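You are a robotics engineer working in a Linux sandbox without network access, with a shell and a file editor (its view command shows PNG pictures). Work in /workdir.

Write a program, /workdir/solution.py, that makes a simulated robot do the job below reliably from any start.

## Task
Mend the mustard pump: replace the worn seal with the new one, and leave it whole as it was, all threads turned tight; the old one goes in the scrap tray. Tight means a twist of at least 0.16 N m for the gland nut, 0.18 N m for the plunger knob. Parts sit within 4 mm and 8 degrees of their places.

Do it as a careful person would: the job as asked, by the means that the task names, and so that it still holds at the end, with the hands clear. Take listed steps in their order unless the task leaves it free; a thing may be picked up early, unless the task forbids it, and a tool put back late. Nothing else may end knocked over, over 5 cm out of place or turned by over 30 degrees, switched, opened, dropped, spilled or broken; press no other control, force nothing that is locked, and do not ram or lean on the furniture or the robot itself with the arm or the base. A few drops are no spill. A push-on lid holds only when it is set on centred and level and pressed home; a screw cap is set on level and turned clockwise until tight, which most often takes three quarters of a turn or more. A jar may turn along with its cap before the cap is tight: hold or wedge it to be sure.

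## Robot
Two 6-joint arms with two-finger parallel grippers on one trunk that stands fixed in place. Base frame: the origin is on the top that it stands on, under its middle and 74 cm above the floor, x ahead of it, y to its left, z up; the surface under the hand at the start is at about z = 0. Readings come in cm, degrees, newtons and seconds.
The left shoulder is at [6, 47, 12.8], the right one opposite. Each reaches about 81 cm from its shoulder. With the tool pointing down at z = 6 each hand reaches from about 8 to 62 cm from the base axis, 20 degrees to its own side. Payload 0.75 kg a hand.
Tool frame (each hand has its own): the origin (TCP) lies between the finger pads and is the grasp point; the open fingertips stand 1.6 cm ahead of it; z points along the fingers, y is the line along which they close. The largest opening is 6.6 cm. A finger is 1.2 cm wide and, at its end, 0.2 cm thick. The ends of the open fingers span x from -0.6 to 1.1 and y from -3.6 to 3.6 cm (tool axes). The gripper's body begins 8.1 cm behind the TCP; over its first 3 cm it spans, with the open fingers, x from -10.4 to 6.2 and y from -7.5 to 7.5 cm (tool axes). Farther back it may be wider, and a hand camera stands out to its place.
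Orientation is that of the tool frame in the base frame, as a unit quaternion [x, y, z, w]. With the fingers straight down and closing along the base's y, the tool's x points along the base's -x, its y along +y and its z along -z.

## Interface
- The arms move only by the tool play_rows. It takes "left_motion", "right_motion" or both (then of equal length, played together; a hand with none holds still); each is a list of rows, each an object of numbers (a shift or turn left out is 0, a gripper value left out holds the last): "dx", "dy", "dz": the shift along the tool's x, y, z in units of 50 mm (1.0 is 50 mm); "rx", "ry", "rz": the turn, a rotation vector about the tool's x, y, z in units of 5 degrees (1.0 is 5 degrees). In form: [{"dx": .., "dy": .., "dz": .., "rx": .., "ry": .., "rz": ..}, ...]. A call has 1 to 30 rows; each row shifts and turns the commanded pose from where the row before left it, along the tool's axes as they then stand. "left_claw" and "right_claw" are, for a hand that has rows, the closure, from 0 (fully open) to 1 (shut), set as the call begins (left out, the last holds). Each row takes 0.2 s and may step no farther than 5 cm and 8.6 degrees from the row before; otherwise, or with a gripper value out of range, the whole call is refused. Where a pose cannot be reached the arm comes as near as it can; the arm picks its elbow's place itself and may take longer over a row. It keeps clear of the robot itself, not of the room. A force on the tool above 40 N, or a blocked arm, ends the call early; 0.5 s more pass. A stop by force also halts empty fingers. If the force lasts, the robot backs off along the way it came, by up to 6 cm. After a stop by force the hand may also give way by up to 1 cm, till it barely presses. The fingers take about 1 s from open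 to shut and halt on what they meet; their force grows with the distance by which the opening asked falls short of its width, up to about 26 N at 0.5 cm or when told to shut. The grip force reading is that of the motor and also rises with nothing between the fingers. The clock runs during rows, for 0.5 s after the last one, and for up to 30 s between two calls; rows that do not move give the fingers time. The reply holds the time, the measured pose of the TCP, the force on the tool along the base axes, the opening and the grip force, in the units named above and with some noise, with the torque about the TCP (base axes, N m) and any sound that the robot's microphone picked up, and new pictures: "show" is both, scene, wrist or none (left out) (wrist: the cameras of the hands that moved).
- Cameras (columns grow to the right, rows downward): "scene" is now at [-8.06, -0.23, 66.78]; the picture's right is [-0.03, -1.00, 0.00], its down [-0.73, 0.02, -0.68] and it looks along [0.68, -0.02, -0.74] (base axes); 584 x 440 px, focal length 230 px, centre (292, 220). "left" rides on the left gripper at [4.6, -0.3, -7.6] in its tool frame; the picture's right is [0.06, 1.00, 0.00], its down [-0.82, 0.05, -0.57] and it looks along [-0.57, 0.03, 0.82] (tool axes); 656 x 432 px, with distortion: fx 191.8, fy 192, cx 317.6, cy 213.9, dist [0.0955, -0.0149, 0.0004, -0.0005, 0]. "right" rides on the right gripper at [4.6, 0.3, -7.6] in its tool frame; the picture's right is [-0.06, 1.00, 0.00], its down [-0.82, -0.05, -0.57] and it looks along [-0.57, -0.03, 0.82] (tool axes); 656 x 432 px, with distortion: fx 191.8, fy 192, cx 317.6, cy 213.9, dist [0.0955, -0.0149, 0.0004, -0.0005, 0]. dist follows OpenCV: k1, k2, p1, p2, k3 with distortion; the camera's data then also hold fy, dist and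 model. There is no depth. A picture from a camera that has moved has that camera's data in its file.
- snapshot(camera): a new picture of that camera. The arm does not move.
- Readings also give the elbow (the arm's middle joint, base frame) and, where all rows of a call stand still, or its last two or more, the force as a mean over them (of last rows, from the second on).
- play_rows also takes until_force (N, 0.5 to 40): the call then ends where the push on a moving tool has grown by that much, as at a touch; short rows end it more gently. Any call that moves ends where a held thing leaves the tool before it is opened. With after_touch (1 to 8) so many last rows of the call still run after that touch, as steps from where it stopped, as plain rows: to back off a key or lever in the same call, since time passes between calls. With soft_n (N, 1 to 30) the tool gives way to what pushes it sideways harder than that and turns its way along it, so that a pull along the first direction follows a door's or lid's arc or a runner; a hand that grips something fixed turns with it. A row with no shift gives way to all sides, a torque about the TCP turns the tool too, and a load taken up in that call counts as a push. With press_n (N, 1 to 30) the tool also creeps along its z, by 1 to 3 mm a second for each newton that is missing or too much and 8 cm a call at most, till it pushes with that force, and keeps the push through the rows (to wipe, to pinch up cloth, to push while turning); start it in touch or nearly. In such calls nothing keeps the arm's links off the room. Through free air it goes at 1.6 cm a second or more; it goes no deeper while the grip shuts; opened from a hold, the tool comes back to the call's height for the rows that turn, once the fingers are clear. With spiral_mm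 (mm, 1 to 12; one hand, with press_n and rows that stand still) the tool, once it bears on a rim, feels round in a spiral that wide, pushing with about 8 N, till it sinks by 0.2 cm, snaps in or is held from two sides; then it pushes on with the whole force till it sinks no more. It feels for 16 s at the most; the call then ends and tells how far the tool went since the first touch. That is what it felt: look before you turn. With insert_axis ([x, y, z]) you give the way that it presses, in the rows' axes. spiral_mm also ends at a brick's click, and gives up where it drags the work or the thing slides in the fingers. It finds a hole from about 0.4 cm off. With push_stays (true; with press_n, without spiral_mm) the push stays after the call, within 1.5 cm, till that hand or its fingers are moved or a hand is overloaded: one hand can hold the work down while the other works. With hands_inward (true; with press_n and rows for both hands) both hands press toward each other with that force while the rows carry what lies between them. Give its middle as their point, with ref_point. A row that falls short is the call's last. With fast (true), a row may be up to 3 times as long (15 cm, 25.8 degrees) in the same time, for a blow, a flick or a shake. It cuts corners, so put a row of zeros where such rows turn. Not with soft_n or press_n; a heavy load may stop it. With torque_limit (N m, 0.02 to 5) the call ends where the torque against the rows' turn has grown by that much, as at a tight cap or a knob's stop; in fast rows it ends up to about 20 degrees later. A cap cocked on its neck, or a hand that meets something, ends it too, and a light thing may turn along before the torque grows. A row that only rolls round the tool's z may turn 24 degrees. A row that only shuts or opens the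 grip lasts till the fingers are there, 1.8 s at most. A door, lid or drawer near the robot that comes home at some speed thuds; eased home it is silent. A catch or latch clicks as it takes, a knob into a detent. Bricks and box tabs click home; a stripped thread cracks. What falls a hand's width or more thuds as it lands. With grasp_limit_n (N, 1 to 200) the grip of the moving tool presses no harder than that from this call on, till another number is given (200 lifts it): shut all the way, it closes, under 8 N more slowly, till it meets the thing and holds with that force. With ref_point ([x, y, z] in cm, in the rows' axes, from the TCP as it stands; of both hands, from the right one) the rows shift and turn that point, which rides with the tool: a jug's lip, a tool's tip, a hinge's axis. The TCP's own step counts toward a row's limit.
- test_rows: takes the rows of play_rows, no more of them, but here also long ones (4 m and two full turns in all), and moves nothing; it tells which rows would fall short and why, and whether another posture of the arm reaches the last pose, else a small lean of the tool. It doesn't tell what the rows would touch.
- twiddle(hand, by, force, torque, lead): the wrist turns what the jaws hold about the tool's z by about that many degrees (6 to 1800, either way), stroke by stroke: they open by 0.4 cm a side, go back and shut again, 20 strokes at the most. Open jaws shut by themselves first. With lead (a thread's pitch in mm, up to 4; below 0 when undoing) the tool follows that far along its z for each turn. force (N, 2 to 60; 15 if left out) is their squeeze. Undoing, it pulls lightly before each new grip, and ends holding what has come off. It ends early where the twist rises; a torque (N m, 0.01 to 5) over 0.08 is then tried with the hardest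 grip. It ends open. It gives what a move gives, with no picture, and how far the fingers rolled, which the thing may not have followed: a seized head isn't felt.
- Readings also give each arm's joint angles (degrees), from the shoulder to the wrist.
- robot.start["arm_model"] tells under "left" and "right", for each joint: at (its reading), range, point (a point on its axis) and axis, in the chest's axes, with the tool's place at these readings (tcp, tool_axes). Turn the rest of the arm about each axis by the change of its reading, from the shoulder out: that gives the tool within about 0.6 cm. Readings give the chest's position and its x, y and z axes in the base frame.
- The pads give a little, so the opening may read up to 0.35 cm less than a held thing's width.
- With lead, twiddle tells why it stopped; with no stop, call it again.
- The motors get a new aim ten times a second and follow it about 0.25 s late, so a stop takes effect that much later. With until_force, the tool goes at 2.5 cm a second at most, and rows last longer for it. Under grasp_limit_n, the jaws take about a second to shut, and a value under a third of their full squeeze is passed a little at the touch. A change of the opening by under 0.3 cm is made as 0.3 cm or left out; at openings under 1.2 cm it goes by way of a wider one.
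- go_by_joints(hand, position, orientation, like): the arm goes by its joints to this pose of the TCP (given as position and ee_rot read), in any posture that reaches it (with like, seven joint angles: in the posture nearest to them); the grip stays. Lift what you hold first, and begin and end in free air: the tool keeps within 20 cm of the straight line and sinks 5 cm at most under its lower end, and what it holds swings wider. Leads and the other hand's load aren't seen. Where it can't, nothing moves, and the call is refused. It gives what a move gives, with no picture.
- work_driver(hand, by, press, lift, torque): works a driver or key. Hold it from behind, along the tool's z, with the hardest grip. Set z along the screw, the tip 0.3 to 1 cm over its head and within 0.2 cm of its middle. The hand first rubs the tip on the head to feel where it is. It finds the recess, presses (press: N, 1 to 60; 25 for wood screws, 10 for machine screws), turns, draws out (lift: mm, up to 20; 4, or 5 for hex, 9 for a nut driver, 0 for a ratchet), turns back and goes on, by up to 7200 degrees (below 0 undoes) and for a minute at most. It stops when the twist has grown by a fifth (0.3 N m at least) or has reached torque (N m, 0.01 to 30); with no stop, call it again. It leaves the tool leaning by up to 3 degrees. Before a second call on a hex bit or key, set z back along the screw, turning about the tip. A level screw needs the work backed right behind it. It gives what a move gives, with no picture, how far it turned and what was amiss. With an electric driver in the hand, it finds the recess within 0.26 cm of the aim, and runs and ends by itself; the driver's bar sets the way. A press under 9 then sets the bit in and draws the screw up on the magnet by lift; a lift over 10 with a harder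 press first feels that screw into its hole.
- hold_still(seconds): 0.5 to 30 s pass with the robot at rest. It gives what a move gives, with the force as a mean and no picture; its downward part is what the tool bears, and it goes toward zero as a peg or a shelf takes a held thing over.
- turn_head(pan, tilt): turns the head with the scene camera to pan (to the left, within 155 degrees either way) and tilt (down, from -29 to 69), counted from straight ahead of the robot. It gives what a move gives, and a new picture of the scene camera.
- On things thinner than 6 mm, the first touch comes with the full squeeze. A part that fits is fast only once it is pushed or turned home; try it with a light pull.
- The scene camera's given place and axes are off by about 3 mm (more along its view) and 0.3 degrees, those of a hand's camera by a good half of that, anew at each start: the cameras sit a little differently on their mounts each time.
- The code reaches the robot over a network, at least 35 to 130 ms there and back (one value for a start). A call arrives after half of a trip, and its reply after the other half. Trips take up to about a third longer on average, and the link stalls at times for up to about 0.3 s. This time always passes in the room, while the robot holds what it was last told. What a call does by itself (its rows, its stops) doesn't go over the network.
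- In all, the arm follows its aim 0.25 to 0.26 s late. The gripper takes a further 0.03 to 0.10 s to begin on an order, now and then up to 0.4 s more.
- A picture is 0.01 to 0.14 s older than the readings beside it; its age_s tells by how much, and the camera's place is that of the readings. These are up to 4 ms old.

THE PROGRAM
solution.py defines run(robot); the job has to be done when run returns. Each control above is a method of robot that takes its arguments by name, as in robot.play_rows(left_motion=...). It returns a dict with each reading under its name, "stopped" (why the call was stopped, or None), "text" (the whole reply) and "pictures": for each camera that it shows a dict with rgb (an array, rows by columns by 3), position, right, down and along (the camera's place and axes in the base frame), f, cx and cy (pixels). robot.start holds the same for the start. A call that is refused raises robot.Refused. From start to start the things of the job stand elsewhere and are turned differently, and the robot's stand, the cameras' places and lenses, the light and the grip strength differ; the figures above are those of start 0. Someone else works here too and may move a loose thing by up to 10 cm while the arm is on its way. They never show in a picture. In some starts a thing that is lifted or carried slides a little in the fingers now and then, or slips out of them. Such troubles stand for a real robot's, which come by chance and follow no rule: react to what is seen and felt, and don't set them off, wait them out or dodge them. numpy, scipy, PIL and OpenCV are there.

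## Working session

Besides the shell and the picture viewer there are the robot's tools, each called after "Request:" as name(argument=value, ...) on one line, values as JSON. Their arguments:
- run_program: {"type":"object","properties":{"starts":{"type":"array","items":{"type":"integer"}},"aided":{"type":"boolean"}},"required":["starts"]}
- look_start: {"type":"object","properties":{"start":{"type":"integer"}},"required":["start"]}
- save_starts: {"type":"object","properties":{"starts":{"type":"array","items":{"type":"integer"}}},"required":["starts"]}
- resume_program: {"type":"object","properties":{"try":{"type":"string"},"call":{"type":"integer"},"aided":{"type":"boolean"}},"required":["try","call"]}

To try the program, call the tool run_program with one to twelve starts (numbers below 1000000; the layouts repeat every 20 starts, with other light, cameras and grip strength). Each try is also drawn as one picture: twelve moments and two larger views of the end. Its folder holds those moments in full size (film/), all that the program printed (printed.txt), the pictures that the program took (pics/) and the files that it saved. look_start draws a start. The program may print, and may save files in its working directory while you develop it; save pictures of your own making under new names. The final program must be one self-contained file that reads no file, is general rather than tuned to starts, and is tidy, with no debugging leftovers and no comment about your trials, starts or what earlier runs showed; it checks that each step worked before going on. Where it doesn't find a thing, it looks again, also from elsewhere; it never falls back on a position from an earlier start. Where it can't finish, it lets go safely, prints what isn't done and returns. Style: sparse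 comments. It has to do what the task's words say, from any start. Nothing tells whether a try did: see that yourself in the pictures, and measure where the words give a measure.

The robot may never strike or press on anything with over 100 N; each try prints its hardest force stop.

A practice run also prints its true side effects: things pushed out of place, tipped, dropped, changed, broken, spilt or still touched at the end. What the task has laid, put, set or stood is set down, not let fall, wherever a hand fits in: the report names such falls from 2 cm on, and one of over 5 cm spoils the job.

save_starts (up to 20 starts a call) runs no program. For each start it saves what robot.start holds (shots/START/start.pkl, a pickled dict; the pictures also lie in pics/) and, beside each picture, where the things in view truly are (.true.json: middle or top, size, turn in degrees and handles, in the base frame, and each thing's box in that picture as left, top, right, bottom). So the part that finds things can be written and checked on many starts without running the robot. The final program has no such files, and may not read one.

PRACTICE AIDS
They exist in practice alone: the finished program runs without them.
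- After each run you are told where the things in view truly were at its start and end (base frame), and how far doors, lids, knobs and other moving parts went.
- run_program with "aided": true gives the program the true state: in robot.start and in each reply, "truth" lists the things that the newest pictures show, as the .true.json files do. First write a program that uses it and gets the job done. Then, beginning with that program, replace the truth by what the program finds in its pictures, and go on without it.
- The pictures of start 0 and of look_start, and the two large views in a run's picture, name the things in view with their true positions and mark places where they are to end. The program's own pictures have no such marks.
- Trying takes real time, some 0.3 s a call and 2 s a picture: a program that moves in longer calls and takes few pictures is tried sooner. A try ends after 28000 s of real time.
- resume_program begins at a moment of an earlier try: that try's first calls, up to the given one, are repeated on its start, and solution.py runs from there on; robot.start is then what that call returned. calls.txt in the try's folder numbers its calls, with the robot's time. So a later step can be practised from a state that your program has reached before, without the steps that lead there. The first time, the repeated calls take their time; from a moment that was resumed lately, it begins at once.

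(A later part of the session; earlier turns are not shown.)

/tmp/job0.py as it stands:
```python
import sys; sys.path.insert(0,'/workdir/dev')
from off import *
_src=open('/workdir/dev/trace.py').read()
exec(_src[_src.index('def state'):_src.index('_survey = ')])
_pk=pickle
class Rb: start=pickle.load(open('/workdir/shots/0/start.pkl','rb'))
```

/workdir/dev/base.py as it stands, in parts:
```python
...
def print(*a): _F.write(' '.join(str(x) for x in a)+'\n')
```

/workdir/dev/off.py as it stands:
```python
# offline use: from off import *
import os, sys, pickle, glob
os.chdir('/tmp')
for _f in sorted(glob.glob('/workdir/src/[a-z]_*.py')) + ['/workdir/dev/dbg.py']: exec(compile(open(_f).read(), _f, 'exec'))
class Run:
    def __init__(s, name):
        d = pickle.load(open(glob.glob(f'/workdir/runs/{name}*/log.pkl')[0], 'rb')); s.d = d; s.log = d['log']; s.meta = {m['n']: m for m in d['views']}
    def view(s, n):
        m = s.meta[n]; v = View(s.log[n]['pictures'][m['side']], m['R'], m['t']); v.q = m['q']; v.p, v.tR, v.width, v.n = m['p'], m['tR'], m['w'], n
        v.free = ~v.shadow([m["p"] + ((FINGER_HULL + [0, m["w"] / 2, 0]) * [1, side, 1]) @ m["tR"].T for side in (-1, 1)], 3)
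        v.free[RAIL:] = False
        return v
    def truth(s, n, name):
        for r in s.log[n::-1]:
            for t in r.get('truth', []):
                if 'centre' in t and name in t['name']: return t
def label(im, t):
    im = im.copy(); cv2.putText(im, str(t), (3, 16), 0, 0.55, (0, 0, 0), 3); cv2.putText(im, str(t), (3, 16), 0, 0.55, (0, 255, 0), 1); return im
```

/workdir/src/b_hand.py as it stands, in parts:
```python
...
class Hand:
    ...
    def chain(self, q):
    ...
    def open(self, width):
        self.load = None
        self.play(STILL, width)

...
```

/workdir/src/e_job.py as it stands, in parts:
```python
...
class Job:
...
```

Request:
run_program(starts=[44,53,57,50,62,63,67,68,69,72,74,76], aided=true)

```text
start 44: the program ran to its end; ended at 1400 s after 626 calls; force stops 0; side effects: none; picture: runs/035_start44/film.png
truly, at the start (base frame, cm): new seal middle [17.8, -15.2, 0.5], turned -150.0 degrees; return spring middle [29.5, 2.0, 17.3], turned -90.0 degrees; gland nut middle [29.5, 2.0, 13.4], turned -90.0 degrees; plunger knob middle [29.5, 2.0, 20.4], turned -90.0 degrees; scrap tray top [26.5, 30.0, 0.4], turned -90.0 degrees; mustard pump middle [27.3, 2.0, 10.4], turned -90.0 degrees; scrap tray middle [26.5, 30.0, 1.3], turned -90.0 degrees; peg board middle [26.5, -22.0, 0.8], turned -90.0 degrees; leaflet middle [46.3, -34.8, 13.3], turned -78.0 degrees
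truly, at the end (base frame, cm): return spring middle [28.7, 1.9, 17.3], turned -35.0 degrees; gland nut middle [28.7, 2.0, 13.4], turned -90.0 degrees; plunger knob middle [28.7, 2.0, 20.4], turned -104.0 degrees; worn seal middle [26.5, 30.1, 0.9], turned -29.0 degrees; scrap tray top [26.5, 30.0, 0.4], turned -90.0 degrees; leaflet middle [46.3, -34.8, 13.3], turned -78.0 degrees; scrap tray middle [26.5, 30.0, 1.3], turned -90.0 degrees; peg board middle [26.5, -22.0, 0.8], turned -90.0 degrees
Trouble: the fingers closed to 4.03 cm, which is not the new seal
Trouble: the fingers closed to 3.17 cm, which is not the new seal
Trouble: the new seal is not to be found within reach
Trouble: the fingers closed to 3.92 cm, which is not the new seal
Trouble: the fingers closed to 3.06 cm, which is not the new seal
Trouble: the new seal is not to be found within reach
Trouble: the fingers closed to 3.56 cm, which is not the new seal
DONE
calls 627 time 1400.1

start 53: the program ran to its end; ended at 957 s after 498 calls; force stops 0; side effects: none; picture: runs/035_start53/film.png
truly, at the start (base frame, cm): new seal middle [6.2, -23.8, 0.5], turned -179.0 degrees; return spring middle [24.5, -8.0, 17.3], turned -90.0 degrees; gland nut middle [24.5, -8.0, 13.4], turned -90.0 degrees; plunger knob middle [24.5, -8.0, 20.4], turned -90.0 degrees; scrap tray top [21.5, 20.0, 0.4], turned -90.0 degrees; leaflet middle [43.1, -46.5, 13.3], turned -110.0 degrees; peg board middle [21.5, -32.0, 0.8], turned -90.0 degrees; mustard pump middle [22.3, -8.0, 10.4], turned -90.0 degrees; scrap tray middle [21.5, 20.0, 1.3], turned -90.0 degrees
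truly, at the end (base frame, cm): return spring middle [24.6, -7.8, 17.3], turned -23.0 degrees; gland nut middle [24.5, -8.0, 13.4], turned -50.0 degrees; plunger knob middle [24.5, -8.0, 20.4], turned -136.0 degrees; worn seal middle [22.4, 19.6, 0.9], turned 23.0 degrees; scrap tray top [21.5, 19.5, 0.4], turned -90.0 degrees; leaflet middle [43.1, -46.5, 13.3], turned -110.0 degrees; peg board middle [21.5, -32.0, 0.8], turned -90.0 degrees; scrap tray middle [21.5, 19.5, 1.3], turned -90.0 degrees
DONE
calls 499 time 956.8

start 57: the program ran to its end; ended at 986 s after 478 calls; force stops 0; side effects: none; picture: runs/035_start57/film.png
truly, at the start (base frame, cm): new seal middle [8.1, -29.2, 0.5], turned -45.0 degrees; return spring middle [19.5, -3.0, 17.3], turned -90.0 degrees; gland nut middle [19.5, -3.0, 13.4], turned -90.0 degrees; plunger knob middle [19.5, -3.0, 20.4], turned -90.0 degrees; scrap tray top [16.5, 25.0, 0.4], turned -90.0 degrees; mustard pump middle [17.3, -3.0, 10.4], turned -90.0 degrees; leaflet middle [49.6, -23.2, 13.3], turned -74.0 degrees; peg board middle [16.5, -27.0, 0.8], turned -90.0 degrees; scrap tray middle [16.5, 25.0, 1.3], turned -90.0 degrees
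truly, at the end (base frame, cm): return spring middle [19.5, -2.8, 17.3], turned -29.0 degrees; gland nut middle [19.5, -3.0, 13.4], turned -46.0 degrees; plunger knob middle [19.5, -3.0, 20.4], turned -78.0 degrees; worn seal middle [16.2, 25.3, 0.9], turned -86.0 degrees; scrap tray top [16.5, 25.0, 0.4], turned -90.0 degrees; leaflet middle [49.6, -23.2, 13.3], turned -74.0 degrees; peg board middle [16.5, -27.0, 0.8], turned -90.0 degrees; scrap tray middle [16.5, 25.0, 1.3], turned -90.0 degrees
DONE
calls 479 time 985.6

start 50: the program ran to its end; ended at 995 s after 484 calls; force stops 0; side effects: none; picture: runs/035_start50/film.png
truly, at the start (base frame, cm): new seal middle [12.6, -23.9, 0.9], turned 111.0 degrees; return spring middle [29.5, -3.0, 17.3], turned -90.0 degrees; gland nut middle [29.5, -3.0, 13.4], turned -90.0 degrees; plunger knob middle [29.5, -3.0, 20.4], turned -90.0 degrees; scrap tray top [26.5, 25.0, 0.4], turned -90.0 degrees; mustard pump middle [27.3, -3.0, 10.4], turned -90.0 degrees; peg board middle [17.1, -23.2, 0.8], turned -79.0 degrees; leaflet middle [46.8, -42.7, 13.3], turned -106.0 degrees; scrap tray middle [26.5, 25.0, 1.3], turned -90.0 degrees
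truly, at the end (base frame, cm): return spring middle [29.7, -2.9, 17.3], turned 36.0 degrees; gland nut middle [29.6, -3.2, 13.4], turned -81.0 degrees; plunger knob middle [29.6, -3.2, 20.4], turned -82.0 degrees; worn seal middle [26.6, 25.2, 0.9], turned 0.0 degrees; scrap tray top [26.5, 25.0, 0.4], turned -90.0 degrees; leaflet middle [46.8, -42.7, 13.3], turned -106.0 degrees; scrap tray middle [26.5, 25.0, 1.3], turned -90.0 degrees; peg board middle [17.1, -23.2, 0.8], turned -79.0 degrees
DONE
calls 485 time 995.2

start 62: the program ran to its end; ended at 1617 s after 703 calls; force stops 0; side effects: none; picture: runs/035_start62/film.png
truly, at the start (base frame, cm): new seal middle [34.2, -11.4, 0.5], turned 93.0 degrees; return spring middle [29.5, 2.0, 17.3], turned -90.0 degrees; gland nut middle [29.5, 2.0, 13.4], turned -90.0 degrees; plunger knob middle [29.5, 2.0, 20.4], turned -90.0 degrees; scrap tray top [26.5, 30.0, 0.4], turned -90.0 degrees; mustard pump middle [27.3, 2.0, 10.4], turned -90.0 degrees; scrap tray middle [26.5, 30.0, 1.3], turned -90.0 degrees; peg board middle [26.5, -22.0, 0.8], turned -90.0 degrees; leaflet middle [63.1, -29.5, 13.3], turned -85.0 degrees
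truly, at the end (base frame, cm): return spring middle [29.5, 2.1, 17.3], turned 126.0 degrees; gland nut middle [29.5, 2.0, 13.4], turned -62.0 degrees; plunger knob middle [29.5, 2.0, 20.4], turned -21.0 degrees; worn seal middle [26.5, 29.6, 0.9], turned -31.0 degrees; scrap tray top [26.5, 30.0, 0.4], turned -90.0 degrees; scrap tray middle [26.5, 30.0, 1.3], turned -90.0 degrees; peg board middle [26.5, -22.0, 0.8], turned -90.0 degrees
Trouble: the tray is not where it was
Trouble: the fingers closed to 3.5 cm, which is not the new seal
Trouble: the fingers closed to 3.94 cm, which is not the new seal
Trouble: the new seal is not to be found within reach
Trouble: the fingers closed to 3.84 cm, which is not the new seal
Trouble: the fingers closed to 3.64 cm, which is not the new seal
Trouble: the new seal is not to be found within reach
DONE
calls 704 time 1617.0

start 63: the program ran to its end; ended at 930 s after 474 calls; force stops 0; side effects: none; picture: runs/035_start63/film.png
truly, at the start (base frame, cm): new seal middle [38.2, -7.8, 0.5], turned 36.0 degrees; return spring middle [24.5, -8.0, 17.3], turned -90.0 degrees; gland nut middle [24.5, -8.0, 13.4], turned -90.0 degrees; plunger knob middle [24.5, -8.0, 20.4], turned -90.0 degrees; scrap tray top [21.5, 20.0, 0.4], turned -90.0 degrees; mustard pump middle [22.3, -8.0, 10.4], turned -90.0 degrees; peg board middle [21.5, -32.0, 0.8], turned -90.0 degrees; leaflet middle [52.4, -36.6, 13.3], turned -104.0 degrees; scrap tray middle [21.5, 20.0, 1.3], turned -90.0 degrees
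truly, at the end (base frame, cm): return spring middle [24.8, -8.1, 17.3], turned -28.0 degrees; gland nut middle [24.8, -8.1, 13.4], turned -165.0 degrees; plunger knob middle [24.8, -8.1, 20.4], turned -78.0 degrees; worn seal middle [21.5, 19.6, 0.9], turned -30.0 degrees; scrap tray top [21.5, 20.0, 0.4], turned -90.0 degrees; peg board middle [21.5, -32.0, 0.8], turned -90.0 degrees; leaflet middle [52.4, -36.6, 13.3], turned -104.0 degrees; scrap tray middle [21.5, 20.0, 1.3], turned -90.0 degrees
DONE
calls 475 time 930.1

start 67: the program ran to its end; ended at 967 s after 478 calls; force stops 0; side effects: none; picture: runs/035_start67/film.png
truly, at the start (base frame, cm): new seal middle [22.8, -29.5, 0.5], turned 41.0 degrees; return spring middle [29.5, 2.0, 17.3], turned -90.0 degrees; gland nut middle [29.5, 2.0, 13.4], turned -90.0 degrees; plunger knob middle [29.5, 2.0, 20.4], turned -90.0 degrees; scrap tray top [26.5, 30.0, 0.4], turned -90.0 degrees; mustard pump middle [27.3, 2.0, 10.4], turned -90.0 degrees; peg board middle [26.5, -22.0, 0.8], turned -90.0 degrees; scrap tray middle [26.5, 30.0, 1.3], turned -90.0 degrees
truly, at the end (base frame, cm): return spring middle [29.5, 2.3, 17.3], turned -10.0 degrees; gland nut middle [29.5, 2.0, 13.4], turned -61.0 degrees; plunger knob middle [29.5, 2.0, 20.4], turned -88.0 degrees; worn seal middle [26.8, 29.9, 0.9], turned -15.0 degrees; scrap tray top [26.5, 30.0, 0.4], turned -90.0 degrees; scrap tray middle [26.5, 30.0, 1.3], turned -90.0 degrees; peg board middle [26.5, -22.0, 0.8], turned -90.0 degrees
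DONE
calls 479 time 966.5

start 68: the program ran to its end; ended at 971 s after 489 calls; force stops 0; side effects: none; picture: runs/035_start68/film.png
truly, at the start (base frame, cm): new seal middle [30.5, -16.2, 0.5], turned -64.0 degrees; return spring middle [29.5, -3.0, 17.3], turned -90.0 degrees; gland nut middle [29.5, -3.0, 13.4], turned -90.0 degrees; plunger knob middle [29.5, -3.0, 20.4], turned -90.0 degrees; scrap tray top [26.5, 25.0, 0.4], turned -90.0 degrees; mustard pump middle [27.3, -3.0, 10.4], turned -90.0 degrees; peg board middle [26.5, -27.0, 0.8], turned -90.0 degrees; scrap tray middle [26.5, 25.0, 1.3], turned -90.0 degrees
truly, at the end (base frame, cm): return spring middle [29.6, -2.9, 17.3], turned -28.0 degrees; gland nut middle [29.6, -3.1, 13.4], turned -82.0 degrees; plunger knob middle [29.6, -3.1, 20.4], turned -111.0 degrees; worn seal middle [26.8, 25.1, 0.9], turned 26.0 degrees; scrap tray top [26.5, 25.0, 0.4], turned -90.0 degrees; peg board middle [26.5, -27.0, 0.8], turned -90.0 degrees; scrap tray middle [26.5, 25.0, 1.3], turned -90.0 degrees; leaflet middle [60.5, -35.5, 13.3], turned -78.0 degrees
DONE
calls 490 time 970.9

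start 69: the program ran to its end; ended at 745 s after 336 calls; force stops 6, the hardest at 49 N; side effects: mustard pump tipped; mustard pump was pushed out of place; pump bush is still touched; picture: runs/035_start69/film.png
truly, at the start (base frame, cm): new seal middle [42.6, -33.5, 0.5], turned 122.0 degrees; return spring middle [29.5, -8.0, 17.3], turned -90.0 degrees; gland nut middle [29.5, -8.0, 13.4], turned -90.0 degrees; plunger knob middle [29.5, -8.0, 20.4], turned -90.0 degrees; scrap tray top [26.5, 20.0, 0.4], turned -90.0 degrees; mustard pump middle [27.3, -8.0, 10.4], turned -90.0 degrees; peg board middle [26.5, -32.0, 0.8], turned -90.0 degrees; scrap tray middle [26.5, 20.0, 1.3], turned -90.0 degrees; leaflet middle [62.3, -37.0, 13.3], turned -83.0 degrees
truly, at the end (base frame, cm): new seal middle [31.1, -31.0, 5.9], turned 156.0 degrees; guide bush middle [66.8, -73.5, 35.7], turned 173.0 degrees; return spring middle [35.5, -33.6, 2.0], turned -159.0 degrees; gland nut middle [14.2, -17.5, 1.9], turned -72.0 degrees; plunger knob middle [21.5, -22.3, 1.1], turned -65.0 degrees; worn seal middle [26.5, 20.1, 0.9], turned -166.0 degrees; scrap tray top [26.5, 20.0, 0.4], turned -90.0 degrees; scrap tray middle [26.5, 20.0, 1.3], turned -90.0 degrees
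Trouble: the pump is not where it was
Trouble: row 1 steps farther than a row can; nothing moved
Trouble: the right arm was stopped: stopped in row 6 (right hand): the force on the tool passed its limit at 49 N (the readings are from after the stop); the commanded pose is now the measured one
Trouble: the right arm was stopped: stopped in row 10 (right hand): the force on the tool passed its limit at 40 N (the readings are from after the stop); the commanded pose is now the measured one
Trouble: the right arm was stopped: stopped in row 5 (right hand): the force on the tool passed its limit at 46 N (the readings are from after the stop); the commanded pose is now the measured one
Trouble: the right arm was stopped: stopped in row 4 (right hand): the force on the tool passed its limit at 48 N (the readings are from after the stop); the commanded pose is now the measured one
Trouble: the right arm was stopped: stopped in row 16 (right hand): the force on the tool passed its limit at 44 N (the readings are from after the stop); the commanded pose is now the measured one
Trouble: the right hand has no free way
Trouble: the right arm was stopped: stopped in row 7 (right hand): the force on the tool passed its limit at 45 N (the readings are from after the stop); the commanded pose is now the measured one
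Trouble: the right hand has no free way
Trouble: the right hand has no free way
Trouble: the right hand has no free way
Trouble: the right hand has no free way
Trouble: the right hand has no free way
Trouble: the right hand has no free way
Trouble: the right hand has no free way
Trouble: the right hand has no free way
Trouble: the right hand has no free way
Trouble: the right hand has no free way
Trouble: the right hand has no free way
Trouble: the right hand has no free way
Trouble: the right hand has no free way
Trouble: the right hand has no free way
Trouble: the right hand has no free way
NOT DONE fitting the bush
calls 336 time 744.5

start 72: the program ran to its end; ended at 997 s after 493 calls; force stops 0; side effects: none; picture: runs/035_start72/film.png
truly, at the start (base frame, cm): new seal middle [32.4, -18.9, 0.5], turned 53.0 degrees; return spring middle [24.5, -3.0, 17.3], turned -90.0 degrees; gland nut middle [24.5, -3.0, 13.4], turned -90.0 degrees; plunger knob middle [24.5, -3.0, 20.4], turned -90.0 degrees; scrap tray top [21.5, 25.0, 0.4], turned -90.0 degrees; mustard pump middle [22.3, -3.0, 10.4], turned -90.0 degrees; peg board middle [21.5, -27.0, 0.8], turned -90.0 degrees; scrap tray middle [21.5, 25.0, 1.3], turned -90.0 degrees; leaflet middle [56.1, -32.7, 13.3], turned -78.0 degrees
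truly, at the end (base frame, cm): return spring middle [24.8, -3.0, 17.3], turned -33.0 degrees; gland nut middle [24.6, -3.2, 13.4], turned -71.0 degrees; plunger knob middle [24.6, -3.2, 20.4], turned -94.0 degrees; worn seal middle [21.4, 25.3, 0.9], turned -56.0 degrees; scrap tray top [21.5, 25.0, 0.4], turned -90.0 degrees; peg board middle [21.5, -27.0, 0.8], turned -90.0 degrees; scrap tray middle [21.5, 25.0, 1.3], turned -90.0 degrees; leaflet middle [56.1, -32.7, 13.3], turned -78.0 degrees
DONE
calls 494 time 996.5

start 74: the program ran to its end; ended at 1007 s after 486 calls; force stops 0; side effects: none; picture: runs/035_start74/film.png
truly, at the start (base frame, cm): new seal middle [26.4, -28.0, 0.5], turned -176.0 degrees; return spring middle [29.5, 7.0, 17.3], turned -90.0 degrees; gland nut middle [29.5, 7.0, 13.4], turned -90.0 degrees; plunger knob middle [29.5, 7.0, 20.4], turned -90.0 degrees; scrap tray top [26.5, 35.0, 0.4], turned -90.0 degrees; mustard pump middle [27.3, 7.0, 10.4], turned -90.0 degrees; scrap tray middle [26.5, 35.0, 1.3], turned -90.0 degrees; peg board middle [26.5, -17.0, 0.8], turned -90.0 degrees
truly, at the end (base frame, cm): return spring middle [29.4, 7.1, 17.3], turned -39.0 degrees; gland nut middle [29.5, 7.0, 13.4], turned -78.0 degrees; plunger knob middle [29.5, 7.0, 20.4], turned -110.0 degrees; worn seal middle [25.9, 38.8, 0.9], turned -27.0 degrees; scrap tray top [26.5, 35.0, 0.4], turned -90.0 degrees; scrap tray middle [26.5, 35.0, 1.3], turned -90.0 degrees; peg board middle [26.5, -17.0, 0.8], turned -90.0 degrees
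DONE
calls 487 time 1006.9

start 76: the program ran to its end; ended at 997 s after 491 calls; force stops 0; side effects: none; picture: runs/035_start76/film.png
truly, at the start (base frame, cm): new seal middle [31.0, -16.7, 0.5], turned -56.0 degrees; return spring middle [24.5, 2.0, 17.3], turned -90.0 degrees; gland nut middle [24.5, 2.0, 13.4], turned -90.0 degrees; plunger knob middle [24.5, 2.0, 20.4], turned -90.0 degrees; scrap tray top [21.5, 30.0, 0.4], turned -90.0 degrees; mustard pump middle [22.3, 2.0, 10.4], turned -90.0 degrees; scrap tray middle [21.5, 30.0, 1.3], turned -90.0 degrees; peg board middle [21.5, -22.0, 0.8], turned -90.0 degrees; leaflet middle [54.9, -29.2, 13.3], turned -100.0 degrees
truly, at the end (base frame, cm): return spring middle [24.4, 1.8, 17.3], turned -8.0 degrees; gland nut middle [24.4, 2.0, 13.4], turned -53.0 degrees; plunger knob middle [24.4, 2.0, 20.4], turned -105.0 degrees; worn seal middle [19.0, 34.5, 0.9], turned -24.0 degrees; scrap tray top [21.6, 30.0, 0.4], turned -90.0 degrees; scrap tray middle [21.6, 30.0, 1.3], turned -90.0 degrees; peg board middle [21.5, -22.0, 0.8], turned -90.0 degrees; leaflet middle [54.9, -29.2, 13.3], turned -100.0 degrees
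DONE
calls 492 time 996.6
```

```bash
cd /workdir; awk '/==== +putting the worn/{f=1} f' runs/035_start69/dbg.txt | cut -c1-250 | head -110
```

```text
====  putting the worn seal in the tray
> scrap (worn seal)
 > take_off (worn seal)
  194 t372 see_pump(view194) -> Fit([28.68 -7.95 -0.04] tilt [0.01 0.02] lv [10.4] share [0.96]) [lv 12.70] T[29.5, -8.0, 13.2]/0/-90.0
  196 t374 see_pump(view196) -> Fit([28.72 -7.95  0.04] tilt [-0.06 -0.08] lv [10.4] share [0.81]) [lv 12.70] T[29.5, -8.0, 13.2]/0/-90.0
  200 t380 close_on([28.71 -7.96 13.2 ], [0. 0. 1.], 10) ->  [held [0.06 0.   1.49] 0] T[29.5, -8.1, 13.2]/0/-90.0 p [28.78 -7.93 14.69] r 0 w 2.64 Fz 0.6 Tz -0.06
  202 t384 see_load(view202) -> 1.00 [held [-0.08  0.    1.6 ] -0] T[29.5, -8.0, 23.8]/1/-90.0
 > set_down (right, [20])
  202 t384 stance([20]) -> [71.06 52.46 46.73 -3.57 79.35 12.31] [held [-0.08  0.    1.6 ] -0] T[29.5, -8.0, 23.8]/1/-90.0
  204 t391 see_load(view204) -> 1.00 [held [-0.04  0.    1.54] -0] T[26.2, 6.1, 4.4]/1/-92.0
  206 touch to [25.48  6.46  1.75] err [0.02 0.11 0.37] Fz 11.4
  208 t396 open(4.23) ->  p [25.49  6.56  2.32] r 13 w 4.23 Fz -2.7 Tz 0.01
   210 t398 spot_part(view210, [25.52  6.59  0.59], 14) -> () [at [25.52  6.59  0.59] [0. 0. 1.]] T[26.1, 6.4, 0.5]/0/-92.0
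  210 t398 examine(view210) -> True s1.45 [at [25.5   6.63  0.59] [0. 0. 1.]] T[26.1, 6.4, 0.5]/0/-92.0
 > find (left, worn seal)
   211 t402 open(4.23) ->  p [26.28 46.92 32.96] r -0 w 4.2 Fz -3.0 Tz -0.01
    214 t418 spot_part(view214, [25.5   6.63  0.59], 14) -> () [at [25.5   6.63  0.59] [0. 0. 1.]] T[26.1, 6.4, 0.5]/0/-92.0
   214 t418 examine(view214) -> True s1.51 [at [25.61  6.29  0.5 ] [0. 0. 1.]] T[26.1, 6.4, 0.5]/0/-92.0
  214 t418 hover() -> [ 64.86  27.52  92.51  -2.42  58.31 135.77] [at [25.61  6.29  0.5 ] [0. 0. 1.]] T[26.1, 6.4, 0.5]/0/-92.0
 > fetch (left, worn seal)
  > pick (left, worn seal)
   > find (left, worn seal)
      217 t422 spot_part(view217, [25.61  6.29  0.5 ], 14) -> () [at [25.61  6.29  0.5 ] [0. 0. 1.]] T[26.1, 6.4, 0.5]/0/-92.0
     217 t422 examine(view217) -> True s1.50 [at [25.59  6.3   0.52] [0. 0. 1.]] T[26.1, 6.4, 0.5]/0/-92.0
    217 t422 hover() -> [ 64.87  27.48  92.55  -2.42  58.31 135.78] [at [25.59  6.3   0.52] [0. 0. 1.]] T[26.1, 6.4, 0.5]/0/-92.0
   223 t432 close_on([25.59  6.3   0.52], [0. 0. 1.], 10) ->  [held [ 0.32 -0.    1.21] -0] T[26.0, 6.5, 0.5]/0/-93.0 p [25.49  6.66  1.73] r 136 w 2.41 Fz 2.3 Tz -0.05
 > set_down (left, ((0, [26.02 19.94  0.4 ])))
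  224 t433 stance(((0, [26.02 19.94  0.4 ]))) -> [ 53.92  10.09 120.15  -2.42  48.1   52.83] [held [ 0.32 -0.    1.21] -0] T[25.9, 6.6, 4.5]/0/-93.0
  226 t439 see_load(view226) -> 1.00 [held [0.25 0.01 1.46] -0] T[26.6, 20.1, 5.4]/1/-166.0
  228 touch to [26.26 19.93  2.06] err [-0.04  0.04  0.08] Fz 7.4
  230 t444 open(4.23) ->  p [26.24 20.    2.14] r 53 w 4.18 Fz -1.1 Tz 0.09
   232 t446 spot_part(view232, [25.97 19.97  0.69], 14) -> () [at [25.97 19.97  0.69] [0. 0. 1.]] T[26.5, 20.1, 0.9]/0/-166.0
  232 t446 examine(view232) -> True s1.43 [at [25.89 19.97  0.92] [0. 0. 1.]] T[26.5, 20.1, 0.9]/0/-166.0
== checkpoint 6 call 233
====  fitting the new seal
> install (new seal)
 > fetch (right, new seal)
  > pick (right, new seal)
   > find (right, new seal)
      236 t462 spot_part(view236, [ 42.19 -33.21   0.5 ], 14) -> ([ 41.74 -33.3    0.5 ]) [at [ 42.19 -33.21   0.5 ] [0. 0. 1.]] T[42.6, -33.5, 0.5]/0/122.0
     236 t462 examine(view236) -> True s1.66 [at [ 41.72 -33.27   0.53] [0. 0. 1.]] T[42.6, -33.5, 0.5]/0/122.0
    236 t462 hover() -> [  22.39   16.92  110.35   -3.57   51.28 -138.36] [at [ 41.72 -33.27   0.53] [0. 0. 1.]] T[42.6, -33.5, 0.5]/0/122.0
   239 t470 close_on([ 41.72 -33.27   0.53], [0. 0. 1.], 10) ->  [held [0.33 0.   1.32] -0] T[42.7, -33.3, 0.5]/0/120.0 p [ 41.46 -32.99   1.85] r -139 w 2.52 Fz 9.4 Tz -0.12
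 > put_on (new seal)
  242 t476 see_load(view242) -> 1.00 [held [ 0.32 -0.01  1.37] 0] T[26.4, -10.9, 22.7]/1/-179.0
  242 t476 see_pump(view242) -> Fit([28.67 -7.99 -0.07] tilt [0.   0.01] lv [10.4] share [0.96]) [held [ 0.32 -0.01  1.37] 0] T[26.4, -10.9, 22.7]/1/-179.0
  247 touch to [28.45 -8.21 21.78] err [-0.02 -0.12 -0.1 ] Fz 5.3
  248 touch to [28.44 -8.22 20.27] err [-0.04 -0.1   0.64] Fz 6.5
   ! 249 play_rows None the right tool went since the first touch: [-0.13, -0.04, 0.0]
  249 t506 feel() ->  [held [ 0.32 -0.01  1.37] 0] T[29.4, -8.0, 13.2]/2/179.0 p [28.28 -8.3  14.48] r -159 w 2.53 Fz 0.1 Tz -0.03
 251 t508 open(4.03) ->  p [28.76 -8.82 14.5 ] r -159 w 3.98 Fz 3.1 Tz -0.03
  254 t512 see_pump(view254) -> Fit([28.68 -7.98 -0.07] tilt [ 0.   -0.01] lv [10.4] share [0.9])
 254 t512 on_rod() -> True [lv 12.70] T[29.5, -8.1, 13.2]/0/179.0
== checkpoint 7 call 254
====  fitting the bush
> install (bush)
 > fetch (right, bush)
  > pick (right, bush)
   > find (right, bush)
      256 t519 spot_part(view256, [17.92  3.54  0.62], 14) -> () [at [17.92  3.54  0.62] [0. 0. 1.]] T[18.7, 3.4, 0.6]/0/-76.0
     256 t519 examine(view256) -> True s1.44 [at [17.9   3.51  0.63] [0. 0. 1.]] T[18.7, 3.4, 0.6]/0/-76.0
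    256 t519 hover() -> [ 78.12  40.55  69.45  -3.57  68.54 -64.63] [at [17.9   3.51  0.63] [0. 0. 1.]] T[18.7, 3.4, 0.6]/0/-76.0
   260 t527 close_on([17.9   3.51  0.63], [0. 0. 1.], 20) ->  [held [ 0.43 -0.    1.22] -0] T[18.6, 3.4, 0.6]/0/-76.0 p [17.52  3.72  1.85] r -64 w 2.38 Fz 9.4 Tz -0.05
 > put_on (bush)
   ! 262 play_rows None right hand out of reach, approached as far as the arm can: row 8 (row 8: the arm is stretched; short by 0.5 cm and 0.0 degrees)
  263 t532 see_load(view263) -> 0.93 [held [0.48 0.   1.12] -0] T[18.7, 3.6, 21.9]/1/-84.0
  !! see_pump: the pump is not where it was
 !! put_on: the pump is not where it was
!! install: the pump is not where it was
> recover ()
 > survey ()
   ! 265 play_rows None right hand out of reach, approached as far as the arm can: row 7 (row 7: the arm would meet the robot's body; short by 2.5 cm and 6.0 degrees)
 > set_down (right, [20])
  266 t537 stance([20]) -> [ -0.36  14.48 114.7   -3.57  49.37  60.89]
   ! 267 play_rows None right hand out of reach, approached as far as the arm can: row 2 (row 2: the arm would meet the robot's body; short by 2.4 cm and 3.0 degrees)
  269 t546 see_load(view269) -> 0.96 [held [ 0.49 -0.01  1.19] -0] T[1.6, -6.7, 17.3]/4/-123.0
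   ! 270 play_rows None right hand out of reach, approached as far as the arm can: row 1 (row 1: the arm would meet the robot's body; short by 0.4 cm and 0.0 degrees)
   ! 271 play_rows None right hand out of reach, approached as far as the arm can: row 4 (row 4: the arm would meet the robot's body; short by 0.6 cm and 0.0 degrees)
   ! 272 play_rows None right hand out of reach, approached as far as the arm can: row 5 (row 5: joint 3, 5 at its end (1 is at the shoulder); short by 4.5 cm and 2.0 degrees)
   ! 274 play_rows None right hand out of reach, approached as far as the arm can: row 7 (row 7: joint 5 at its end (1 is at the shoulder); short by 1.1 cm and 1.0 degrees)
   ! 275 play_rows None right hand out of reach, approached as far as the arm can: row 1 (row 1: joint 5 at its end (1 is at the shoulder); short by 3.7 cm and 5.0 degrees)
   ! 277 play_rows None right hand out of reach, approached as far as the arm can: row 3 (row 3: joint 5 at its end (1 is at the shoulder); short by 0.6 cm and 1.0 degrees)
  278 touch to [ 42.25 -47.93   1.49] err [-5.08  8.78 25.52] Fz 5.2
  > recover ()
   > survey ()
   ! 280 play_rows None right hand out of reach, approached as far as the arm can: row 5 (row 5: joint 5 at its end (1 is at the shoulder); short by 1.6 cm and 1.0 degrees)
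   > set_down (right, [20])
    281 t571 stance([20]) -> [  70.85   37.88   74.64   -3.57   66.02 -107.9 ]
   ! 282 play_rows None right hand out of reach, approached as far as the arm can: row 25 (row 25: joint 6 at its end (1 is at the shoulder); short by 2.2 cm and 4.0 degrees)
   ! 283 play_rows None right hand out of reach, approached as far as the arm can: row 2 (row 2: joint 6 at its end (1 is at the shoulder); short by 2.5 cm and 2.0 degrees)
    284 t584 see_load(view284) -> 1.00 [held [ 0.47 -0.    1.18] -0] T[38.0, -57.4, 8.6]/30/-89.0
   ! 285 play_rows None right hand out of reach, approached as far as the arm can: row 1 (row 1: joint 6 at its end (1 is at the shoulder); short by 1.0 cm and 2.0 degrees)
   ! 287 play_rows None right hand out of reach, approached as far as the arm can: row 6 (row 6: joint 5 at its end (1 is at the shoulder); short by 3.4 cm and 4.0 degrees)
   ! 289 play_rows stopped in row 6 (right hand): the force on the tool passed its limit at 49 N (the readings are from after the stop); the commanded pose is now the measured one stopped in row 6 (right hand): the force on the tool passed its limit 
   !! set_down: the right arm was stopped: stopped in row 6 (right hand): the force on the tool passed its limit at 49 N (the readings are from after the stop); the commanded pose is now the measured one
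  !! recover: the right arm was stopped: stopped in row 6 (right hand): the force on the tool passed its limit at 49 N (the readings are from after the stop); the commanded pose is now the measured one
  > recover ()
   > survey ()
   ! 292 play_rows None right hand out of reach, approached as far as the arm can: row 3 (row 3: joint 5 at its end (1 is at the shoulder); short by 1.9 cm and 3.0 degrees)
   > set_down (right, [20])
    293 t601 stance([20]) -> [ 70.85  38.38  73.74  -3.57  66.42 -77.9 ]
   ! 294 play_rows stopped in row 10 (right hand): the force on the tool passed its limit at 40 N (the readings are from after the stop); the commanded pose is now the measured one stopped in row 10 (right hand): the force on the tool passed its limi
   !! set_down: the right arm was stopped: stopped in row 10 (right hand): the force on the tool passed its limit at 40 N (the readings are from after the stop); the commanded pose is now the measured one
  !! recover: the right arm was stopped: stopped in row 10 (right hand): the force on the tool passed its limit at 40 N (the readings are from after the stop); the commanded pose is now the measured one
  > recover ()
   > survey ()
   ! 297 play_rows stopped in row 5 (right hand): the force on the tool passed its limit at 46 N (the readings are from after the stop); the commanded pose is now the measured one stopped in row 5 (right hand): the force on the tool passed its limit 
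   !! survey: the right arm was stopped: stopped in row 5 (right hand): the force on the tool passed its limit at 46 N (the readings are from after the stop); the commanded pose is now the measured one
  !! recover: the right arm was stopped: stopped in row 5 (right hand): the force on the tool passed its limit at 46 N (the readings are from after the stop); the commanded pose is now the measured one
  > recover ()
```

View /workdir/runs/035_start69/film.png

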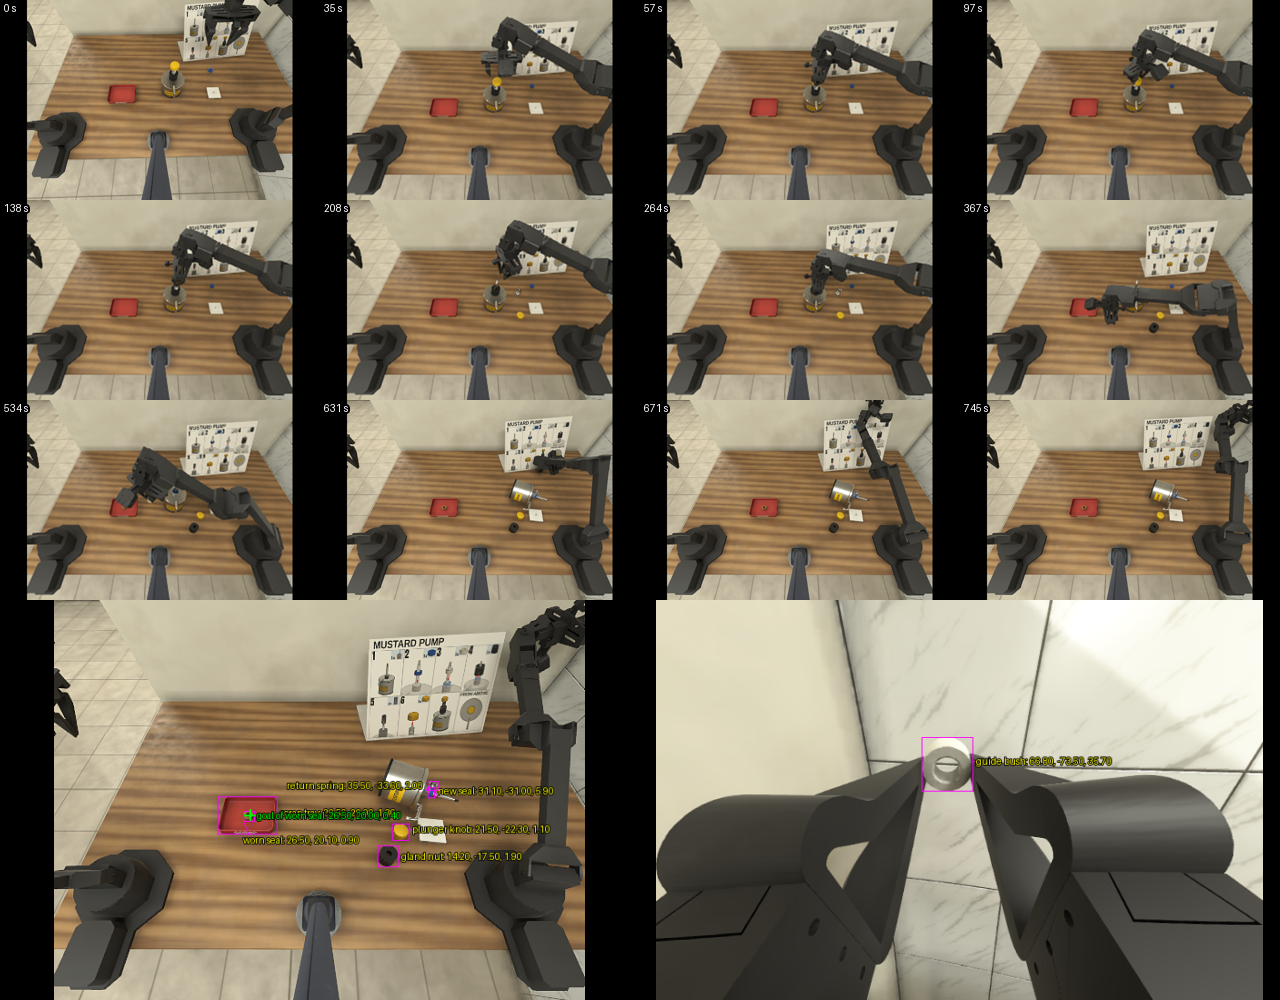

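```bash
cd /workdir && grep -n "^26[0-6]\b" runs/035_start69/calls.txt | cut -c1-1500; cat > /tmp/h5.py <<'E'
exec(open('/tmp/job0.py').read())
r=Run('035_start69')
for n in (260,261,262,263,265):
    print('-----',n); print(r.log[n]['text']); print({k:v for k,v in r.log[n].items() if k not in ('text','pictures','truth') and not k.startswith('left')})
E
python /tmp/h5.py; grep -c "out of reach" runs/0*/dbg.txt | grep -v ":0"
```

```text
260:260 526.8 s play_rows
261:261 528.0 s play_rows
262:262 531.1 s play_rows
263:263 531.9 s play_rows
264:264 533.5 s hold_still
265:265 535.7 s play_rows
266:266 536.7 s turn_head
----- 260
time_s: 526.8
left_position: [27.02, 47.36, 33.07]
left_ee_rot: [0.009, 1.0, 0.014, 0.018]
left_force: [-0.1, -0.7, 0.3]
left_mean force: [-0.36, -0.14, -0.11]
left_torque: [0.0, 0.01, 0.0]
left_grip_width: 4.18
left_grasp_force: 0.2
left_joint angles: [0.5, -25.9, 0.0, 95.1, -1.6, 108.8, -1.3]
left_elbow: [-1.7, 47.08, 42.41]
right_position: [17.85, 4.41, 1.46]
right_ee_rot: [0.95, -0.312, 0.026, -0.016]
right_force: [2.0, 3.5, 9.4]
right_mean force: [1.52, 4.63, 9.94]
right_torque: [-0.41, 0.15, -0.05]
right_grip_width: 2.38
right_grasp_force: 18.8
right_joint angles: [78.2, 40.6, 0.0, 69.5, -3.4, 68.4, -64.3]
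right_elbow: [10.88, -23.5, 31.7]
right joints allow a turn about the tool's z of: [240.0, -110.0]
chest position: [-0.01, -0.01, 12.82]
chest axes: [[1.0, 0.0, 0.0001], [0.0, 1.0, 0.0], [-0.0001, 0.0, 1.0]]
head pan, tilt: [-0.1, 58.0]
{'stopped': None, 'time_s': 526.8, 'right_position': [17.85, 4.41, 1.46], 'right_ee_rot': [0.95, -0.312, 0.026, -0.016], 'right_force': [2.0, 3.5, 9.4], 'right_mean force': [1.52, 4.63, 9.94], 'right_torque': [-0.41, 0.15, -0.05], 'right_grip_width': 2.38, 'right_grasp_force': 18.8, 'right_joint angles': [78.2, 40.6, 0.0, 69.5, -3.4, 68.4, -64.3], 'right_elbow': [10.88, -23.5, 31.7], "right joints allow a turn about the tool's z of": [240.0, -110.0], 'chest position': [-0.01, -0.01, 12.82], 'chest axes': [[1.0, 0.0, 0.0001], [0.0, 1.0, 0.0], [-0.0001, 0.0, 1.0]], 'head pan, tilt': [-0.1, 58.0]}
----- 261
time_s: 528.0
left_position: [27.02, 47.36, 33.07]
left_ee_rot: [0.009, 1.0, 0.014, 0.018]
left_force: [-0.2, -0.2, 0.1]
left_torque: [-0.02, 0.01, 0.01]
left_grip_width: 4.18
left_grasp_force: 0.3
left_joint angles: [0.5, -25.9, 0.0, 95.1, -1.6, 108.8, -1.3]
left_elbow: [-1.7, 47.08, 42.41]
right_position: [17.87, 4.35, 5.15]
right_ee_rot: [0.949, -0.314, 0.028, -0.013]
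right_force: [0.2, 0.5, -7.3]
right_torque: [0.31, 0.05, -0.03]
right_grip_width: 2.36
right_grasp_force: 18.2
right_joint angles: [78.3, 38.4, 0.0, 66.1, -3.6, 74.5, -64.3]
right_elbow: [10.71, -24.21, 32.59]
right joints allow a turn about the tool's z of: [240.0, -110.0]
chest position: [-0.01, -0.01, 12.82]
chest axes: [[1.0, 0.0, 0.0], [0.0, 1.0, 0.0], [0.0, 0.0, 1.0]]
head pan, tilt: [-0.1, 58.0]
{'stopped': None, 'time_s': 528.0, 'right_position': [17.87, 4.35, 5.15], 'right_ee_rot': [0.949, -0.314, 0.028, -0.013], 'right_force': [0.2, 0.5, -7.3], 'right_torque': [0.31, 0.05, -0.03], 'right_grip_width': 2.36, 'right_grasp_force': 18.2, 'right_joint angles': [78.3, 38.4, 0.0, 66.1, -3.6, 74.5, -64.3], 'right_elbow': [10.71, -24.21, 32.59], "right joints allow a turn about the tool's z of": [240.0, -110.0], 'chest position': [-0.01, -0.01, 12.82], 'chest axes': [[1.0, 0.0, 0.0], [0.0, 1.0, 0.0], [0.0, 0.0, 1.0]], 'head pan, tilt': [-0.1, 58.0]}
----- 262
time_s: 531.1
left_position: [27.02, 47.36, 33.07]
left_ee_rot: [0.009, 1.0, 0.014, 0.018]
left_force: [-0.8, 0.6, -0.5]
left_torque: [0.01, 0.03, 0.0]
left_grip_width: 4.18
left_grasp_force: 0.0
left_joint angles: [0.5, -25.9, 0.0, 95.1, -1.6, 108.8, -1.3]
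left_elbow: [-1.7, 47.08, 42.41]
right_position: [17.89, 4.69, 22.71]
right_ee_rot: [0.941, -0.338, 0.028, -0.012]
right_force: [-1.8, -8.4, -2.5]
right_torque: [0.25, -0.04, 0.05]
right_grip_width: 2.36
right_grasp_force: 18.7
right_joint angles: [78.3, 47.5, 0.0, 14.7, -3.8, 116.8, -64.0]
right_elbow: [11.29, -21.42, 28.71]
right hand out of reach, approached as far as the arm can: row 8 (row 8: the arm is stretched; short by 0.5 cm and 0.0 degrees)
right joints allow a turn about the tool's z of: [240.0, -110.0]
chest position: [-0.01, -0.01, 12.82]
chest axes: [[1.0, 0.0, 0.0], [0.0, 1.0, 0.0], [0.0, 0.0, 1.0]]
head pan, tilt: [-0.1, 58.0]
{'stopped': None, 'time_s': 531.1, 'right_position': [17.89, 4.69, 22.71], 'right_ee_rot': [0.941, -0.338, 0.028, -0.012], 'right_force': [-1.8, -8.4, -2.5], 'right_torque': [0.25, -0.04, 0.05], 'right_grip_width': 2.36, 'right_grasp_force': 18.7, 'right_joint angles': [78.3, 47.5, 0.0, 14.7, -3.8, 116.8, -64.0], 'right_elbow': [11.29, -21.42, 28.71], 'right hand out of reach, approached as far as the arm can': 'row 8 (row 8: the arm is stretched; short by 0.5 cm and 0.0 degrees)', "right joints allow a turn about the tool's z of": [240.0, -110.0], 'chest position': [-0.01, -0.01, 12.82], 'chest axes': [[1.0, 0.0, 0.0], [0.0, 1.0, 0.0], [0.0, 0.0, 1.0]], 'head pan, tilt': [-0.1, 58.0]}
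----- 263
time_s: 531.9
left_position: [27.02, 47.36, 33.07]
left_ee_rot: [0.009, 1.0, 0.014, 0.018]
left_force: [-0.4, -0.5, 0.0]
left_mean force: [-0.16, -0.09, -0.03]
left_torque: [-0.04, 0.01, -0.02]
left_grip_width: 4.18
left_grasp_force: 0.0
left_joint angles: [0.5, -25.9, 0.0, 95.1, -1.6, 108.8, -1.3]
left_elbow: [-1.7, 47.08, 42.41]
right_position: [17.89, 4.69, 22.72]
right_ee_rot: [0.941, -0.338, 0.028, -0.012]
right_force: [-2.2, -7.4, -1.7]
right_mean force: [-1.5, -7.74, -1.62]
right_torque: [0.31, -0.03, 0.07]
right_grip_width: 2.36
right_grasp_force: 18.0
right_joint angles: [78.3, 47.6, 0.0, 14.5, -3.8, 116.9, -63.9]
right_elbow: [11.28, -21.4, 28.6]
right joints allow a turn about the tool's z of: [240.0, -110.0]
chest position: [-0.01, -0.01, 12.82]
chest axes: [[1.0, 0.0, 0.0], [0.0, 1.0, 0.0], [0.0, 0.0, 1.0]]
head pan, tilt: [-0.1, 58.0]
{'stopped': None, 'time_s': 531.9, 'right_position': [17.89, 4.69, 22.72], 'right_ee_rot': [0.941, -0.338, 0.028, -0.012], 'right_force': [-2.2, -7.4, -1.7], 'right_mean force': [-1.5, -7.74, -1.62], 'right_torque': [0.31, -0.03, 0.07], 'right_grip_width': 2.36, 'right_grasp_force': 18.0, 'right_joint angles': [78.3, 47.6, 0.0, 14.5, -3.8, 116.9, -63.9], 'right_elbow': [11.28, -21.4, 28.6], "right joints allow a turn about the tool's z of": [240.0, -110.0], 'chest position': [-0.01, -0.01, 12.82], 'chest axes': [[1.0, 0.0, 0.0], [0.0, 1.0, 0.0], [0.0, 0.0, 1.0]], 'head pan, tilt': [-0.1, 58.0]}
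----- 265
time_s: 535.7
left_position: [27.02, 47.36, 33.07]
left_ee_rot: [0.009, 1.0, 0.014, 0.018]
left_force: [-0.2, -0.1, 0.5]
left_torque: [0.01, 0.01, 0.01]
left_grip_width: 4.18
left_grasp_force: 0.1
left_joint angles: [0.5, -25.9, 0.0, 95.1, -1.6, 108.8, -1.3]
left_elbow: [-1.7, 47.08, 42.41]
right_position: [2.11, -1.47, 21.98]
right_ee_rot: [0.775, -0.632, 0.018, -0.004]
right_force: [-1.7, 19.7, 6.9]
right_torque: [-0.3, -0.11, -0.02]
right_grip_width: 2.36
right_grasp_force: 18.2
right_joint angles: [95.6, 20.9, 0.0, 62.9, -1.8, 97.4, -6.3]
right_elbow: [4.41, -30.79, 38.69]
right hand out of reach, approached as far as the arm can: row 7 (row 7: the arm would meet the robot's body; short by 2.5 cm and 6.0 degrees)
right joints allow a turn about the tool's z of: [0.0, -40.0]
chest position: [-0.01, -0.01, 12.82]
chest axes: [[1.0, 0.0, 0.0], [0.0, 1.0, 0.0], [0.0, 0.0, 1.0]]
head pan, tilt: [-0.1, 58.0]
{'stopped': None, 'time_s': 535.7, 'right_position': [2.11, -1.47, 21.98], 'right_ee_rot': [0.775, -0.632, 0.018, -0.004], 'right_force': [-1.7, 19.7, 6.9], 'right_torque': [-0.3, -0.11, -0.02], 'right_grip_width': 2.36, 'right_grasp_force': 18.2, 'right_joint angles': [95.6, 20.9, 0.0, 62.9, -1.8, 97.4, -6.3], 'right_elbow': [4.41, -30.79, 38.69], 'right hand out of reach, approached as far as the arm can': "row 7 (row 7: the arm would meet the robot's body; short by 2.5 cm and 6.0 degrees)", "right joints allow a turn about the tool's z of": [0.0, -40.0], 'chest position': [-0.01, -0.01, 12.82], 'chest axes': [[1.0, 0.0, 0.0], [0.0, 1.0, 0.0], [0.0, 0.0, 1.0]], 'head pan, tilt': [-0.1, 58.0]}
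runs/009_start0/dbg.txt:3
runs/031_start0/dbg.txt:6
runs/035_start69/dbg.txt:23
```

```bash
cd /workdir && grep "out of reach" runs/031_start0/dbg.txt | cut -c1-200; cat > /tmp/h6.py <<'E'
exec(open('/tmp/job0.py').read())
job=Job(Rb); h=job.hands[1]
print(h.range, h.points, h.p0)
for e in range(0,50,4):
    q=np.array([0,30,e,0,90,0.]); P=h.chain(q)[2]; print(e,'%.2f'%np.linalg.norm(P[4]-P[1]),end='; ')
print()
for name in sys.argv[1:]:
    r=Run(name); out=[]
    for side in ('left','right'):
        el=np.array([x[side+'_joint angles'][3] for x in r.log]); i=np.argsort(el)[:3]
        out.append(' '.join('%d:%.0f@%s'%(k,el[k],np.round(r.log[k][side+'_position']).astype(int)) for k in i))
    print(name,' | '.join(out))
    del r
E
python /tmp/h6.py 035_start44 035_start62 035_start67 035_start68 035_start50 035_start74 035_start57
```

```text
   ! 251 play_rows None right hand out of reach, approached as far as the arm can: row 22 (row 22: the arm is stretched; short by 1.0 cm and 1.0 degrees)
   ! 341 play_rows None right hand out of reach, approached as far as the arm can: row 26 (row 26: the arm is stretched; short by 0.4 cm and 2.0 degrees)
   ! 373 play_rows None right hand out of reach, approached as far as the arm can: row 18 (row 18: the arm is stretched; short by 1.7 cm and 1.0 degrees)
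   ! 403 play_rows None right hand out of reach, approached as far as the arm can: row 18 (row 18: the arm is stretched; short by 3.1 cm and 1.0 degrees)
   ! 414 play_rows None right hand out of reach, approached as far as the arm can: row 5 (row 5: joint 6 at its end (1 is at the shoulder); short by 0.9 cm and 4.0 degrees)
   ! 416 play_rows None right hand out of reach, approached as far as the arm can: row 19 (row 19: the arm is stretched; short by 0.4 cm and 0.0 degrees)
[[-175.  175.]
 [-104.   70.]
 [   2.  178.]
 [-175.  175.]
 [  10.  126.]
 [-175.  175.]] [[  6.   -47.     8.01]
 [  6.   -47.    12.81]
 [ 13.51 -38.05  41.08]
 [ 25.15 -24.17  49.57]
 [ 30.97 -17.23  53.81]
 [ 30.86 -17.32  43.34]] [ 30.77 -17.4   33.84]
0 60.31; 4 60.48; 8 60.57; 12 60.59; 16 60.54; 20 60.42; 24 60.22; 28 59.95; 32 59.60; 36 59.18; 40 58.69; 44 58.13; 48 57.50; 
035_start44 94:15@[30  2 25] 93:16@[30  2 25] 78:19@[30  2 25] | 0:36@[ 27 -10  34] 1:36@[ 27 -10  34] 361:75@[16 -6 22]
035_start62 102:18@[30  2 26] 101:18@[30  2 26] 15:19@[29  1 24] | 401:46@[ 40 -10  22] 400:46@[ 40 -10  22] 328:47@[ 40 -10  22]
035_start67 96:22@[29  2 26] 95:22@[29  2 25] 18:22@[30  2 25] | 0:28@[27 -9 34] 1:28@[27 -9 34] 5:91@[ 24 -19  26]
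035_start68 0:89@[30 47 33] 4:90@[24 19 25] 5:90@[24 19 25] | 96:24@[30 -4 26] 95:24@[30 -4 26] 164:27@[30 -4 26]
035_start50 0:89@[30 47 33] 5:90@[24 19 25] 4:90@[24 19 25] | 92:30@[29 -2 26] 91:31@[29 -2 26] 16:32@[30 -2 25]
035_start74 92:51@[30  7 26] 91:51@[30  7 26] 164:51@[30  7 26] | 9:81@[18 -7 19] 8:81@[17 -7 19] 5:82@[ 24 -15  25]
035_start57 0:88@[30 47 34] 207:95@[26 47 33] 209:95@[26 47 33] | 199:40@[13 10  5] 198:40@[13 10  5] 207:42@[14 10  6]
```

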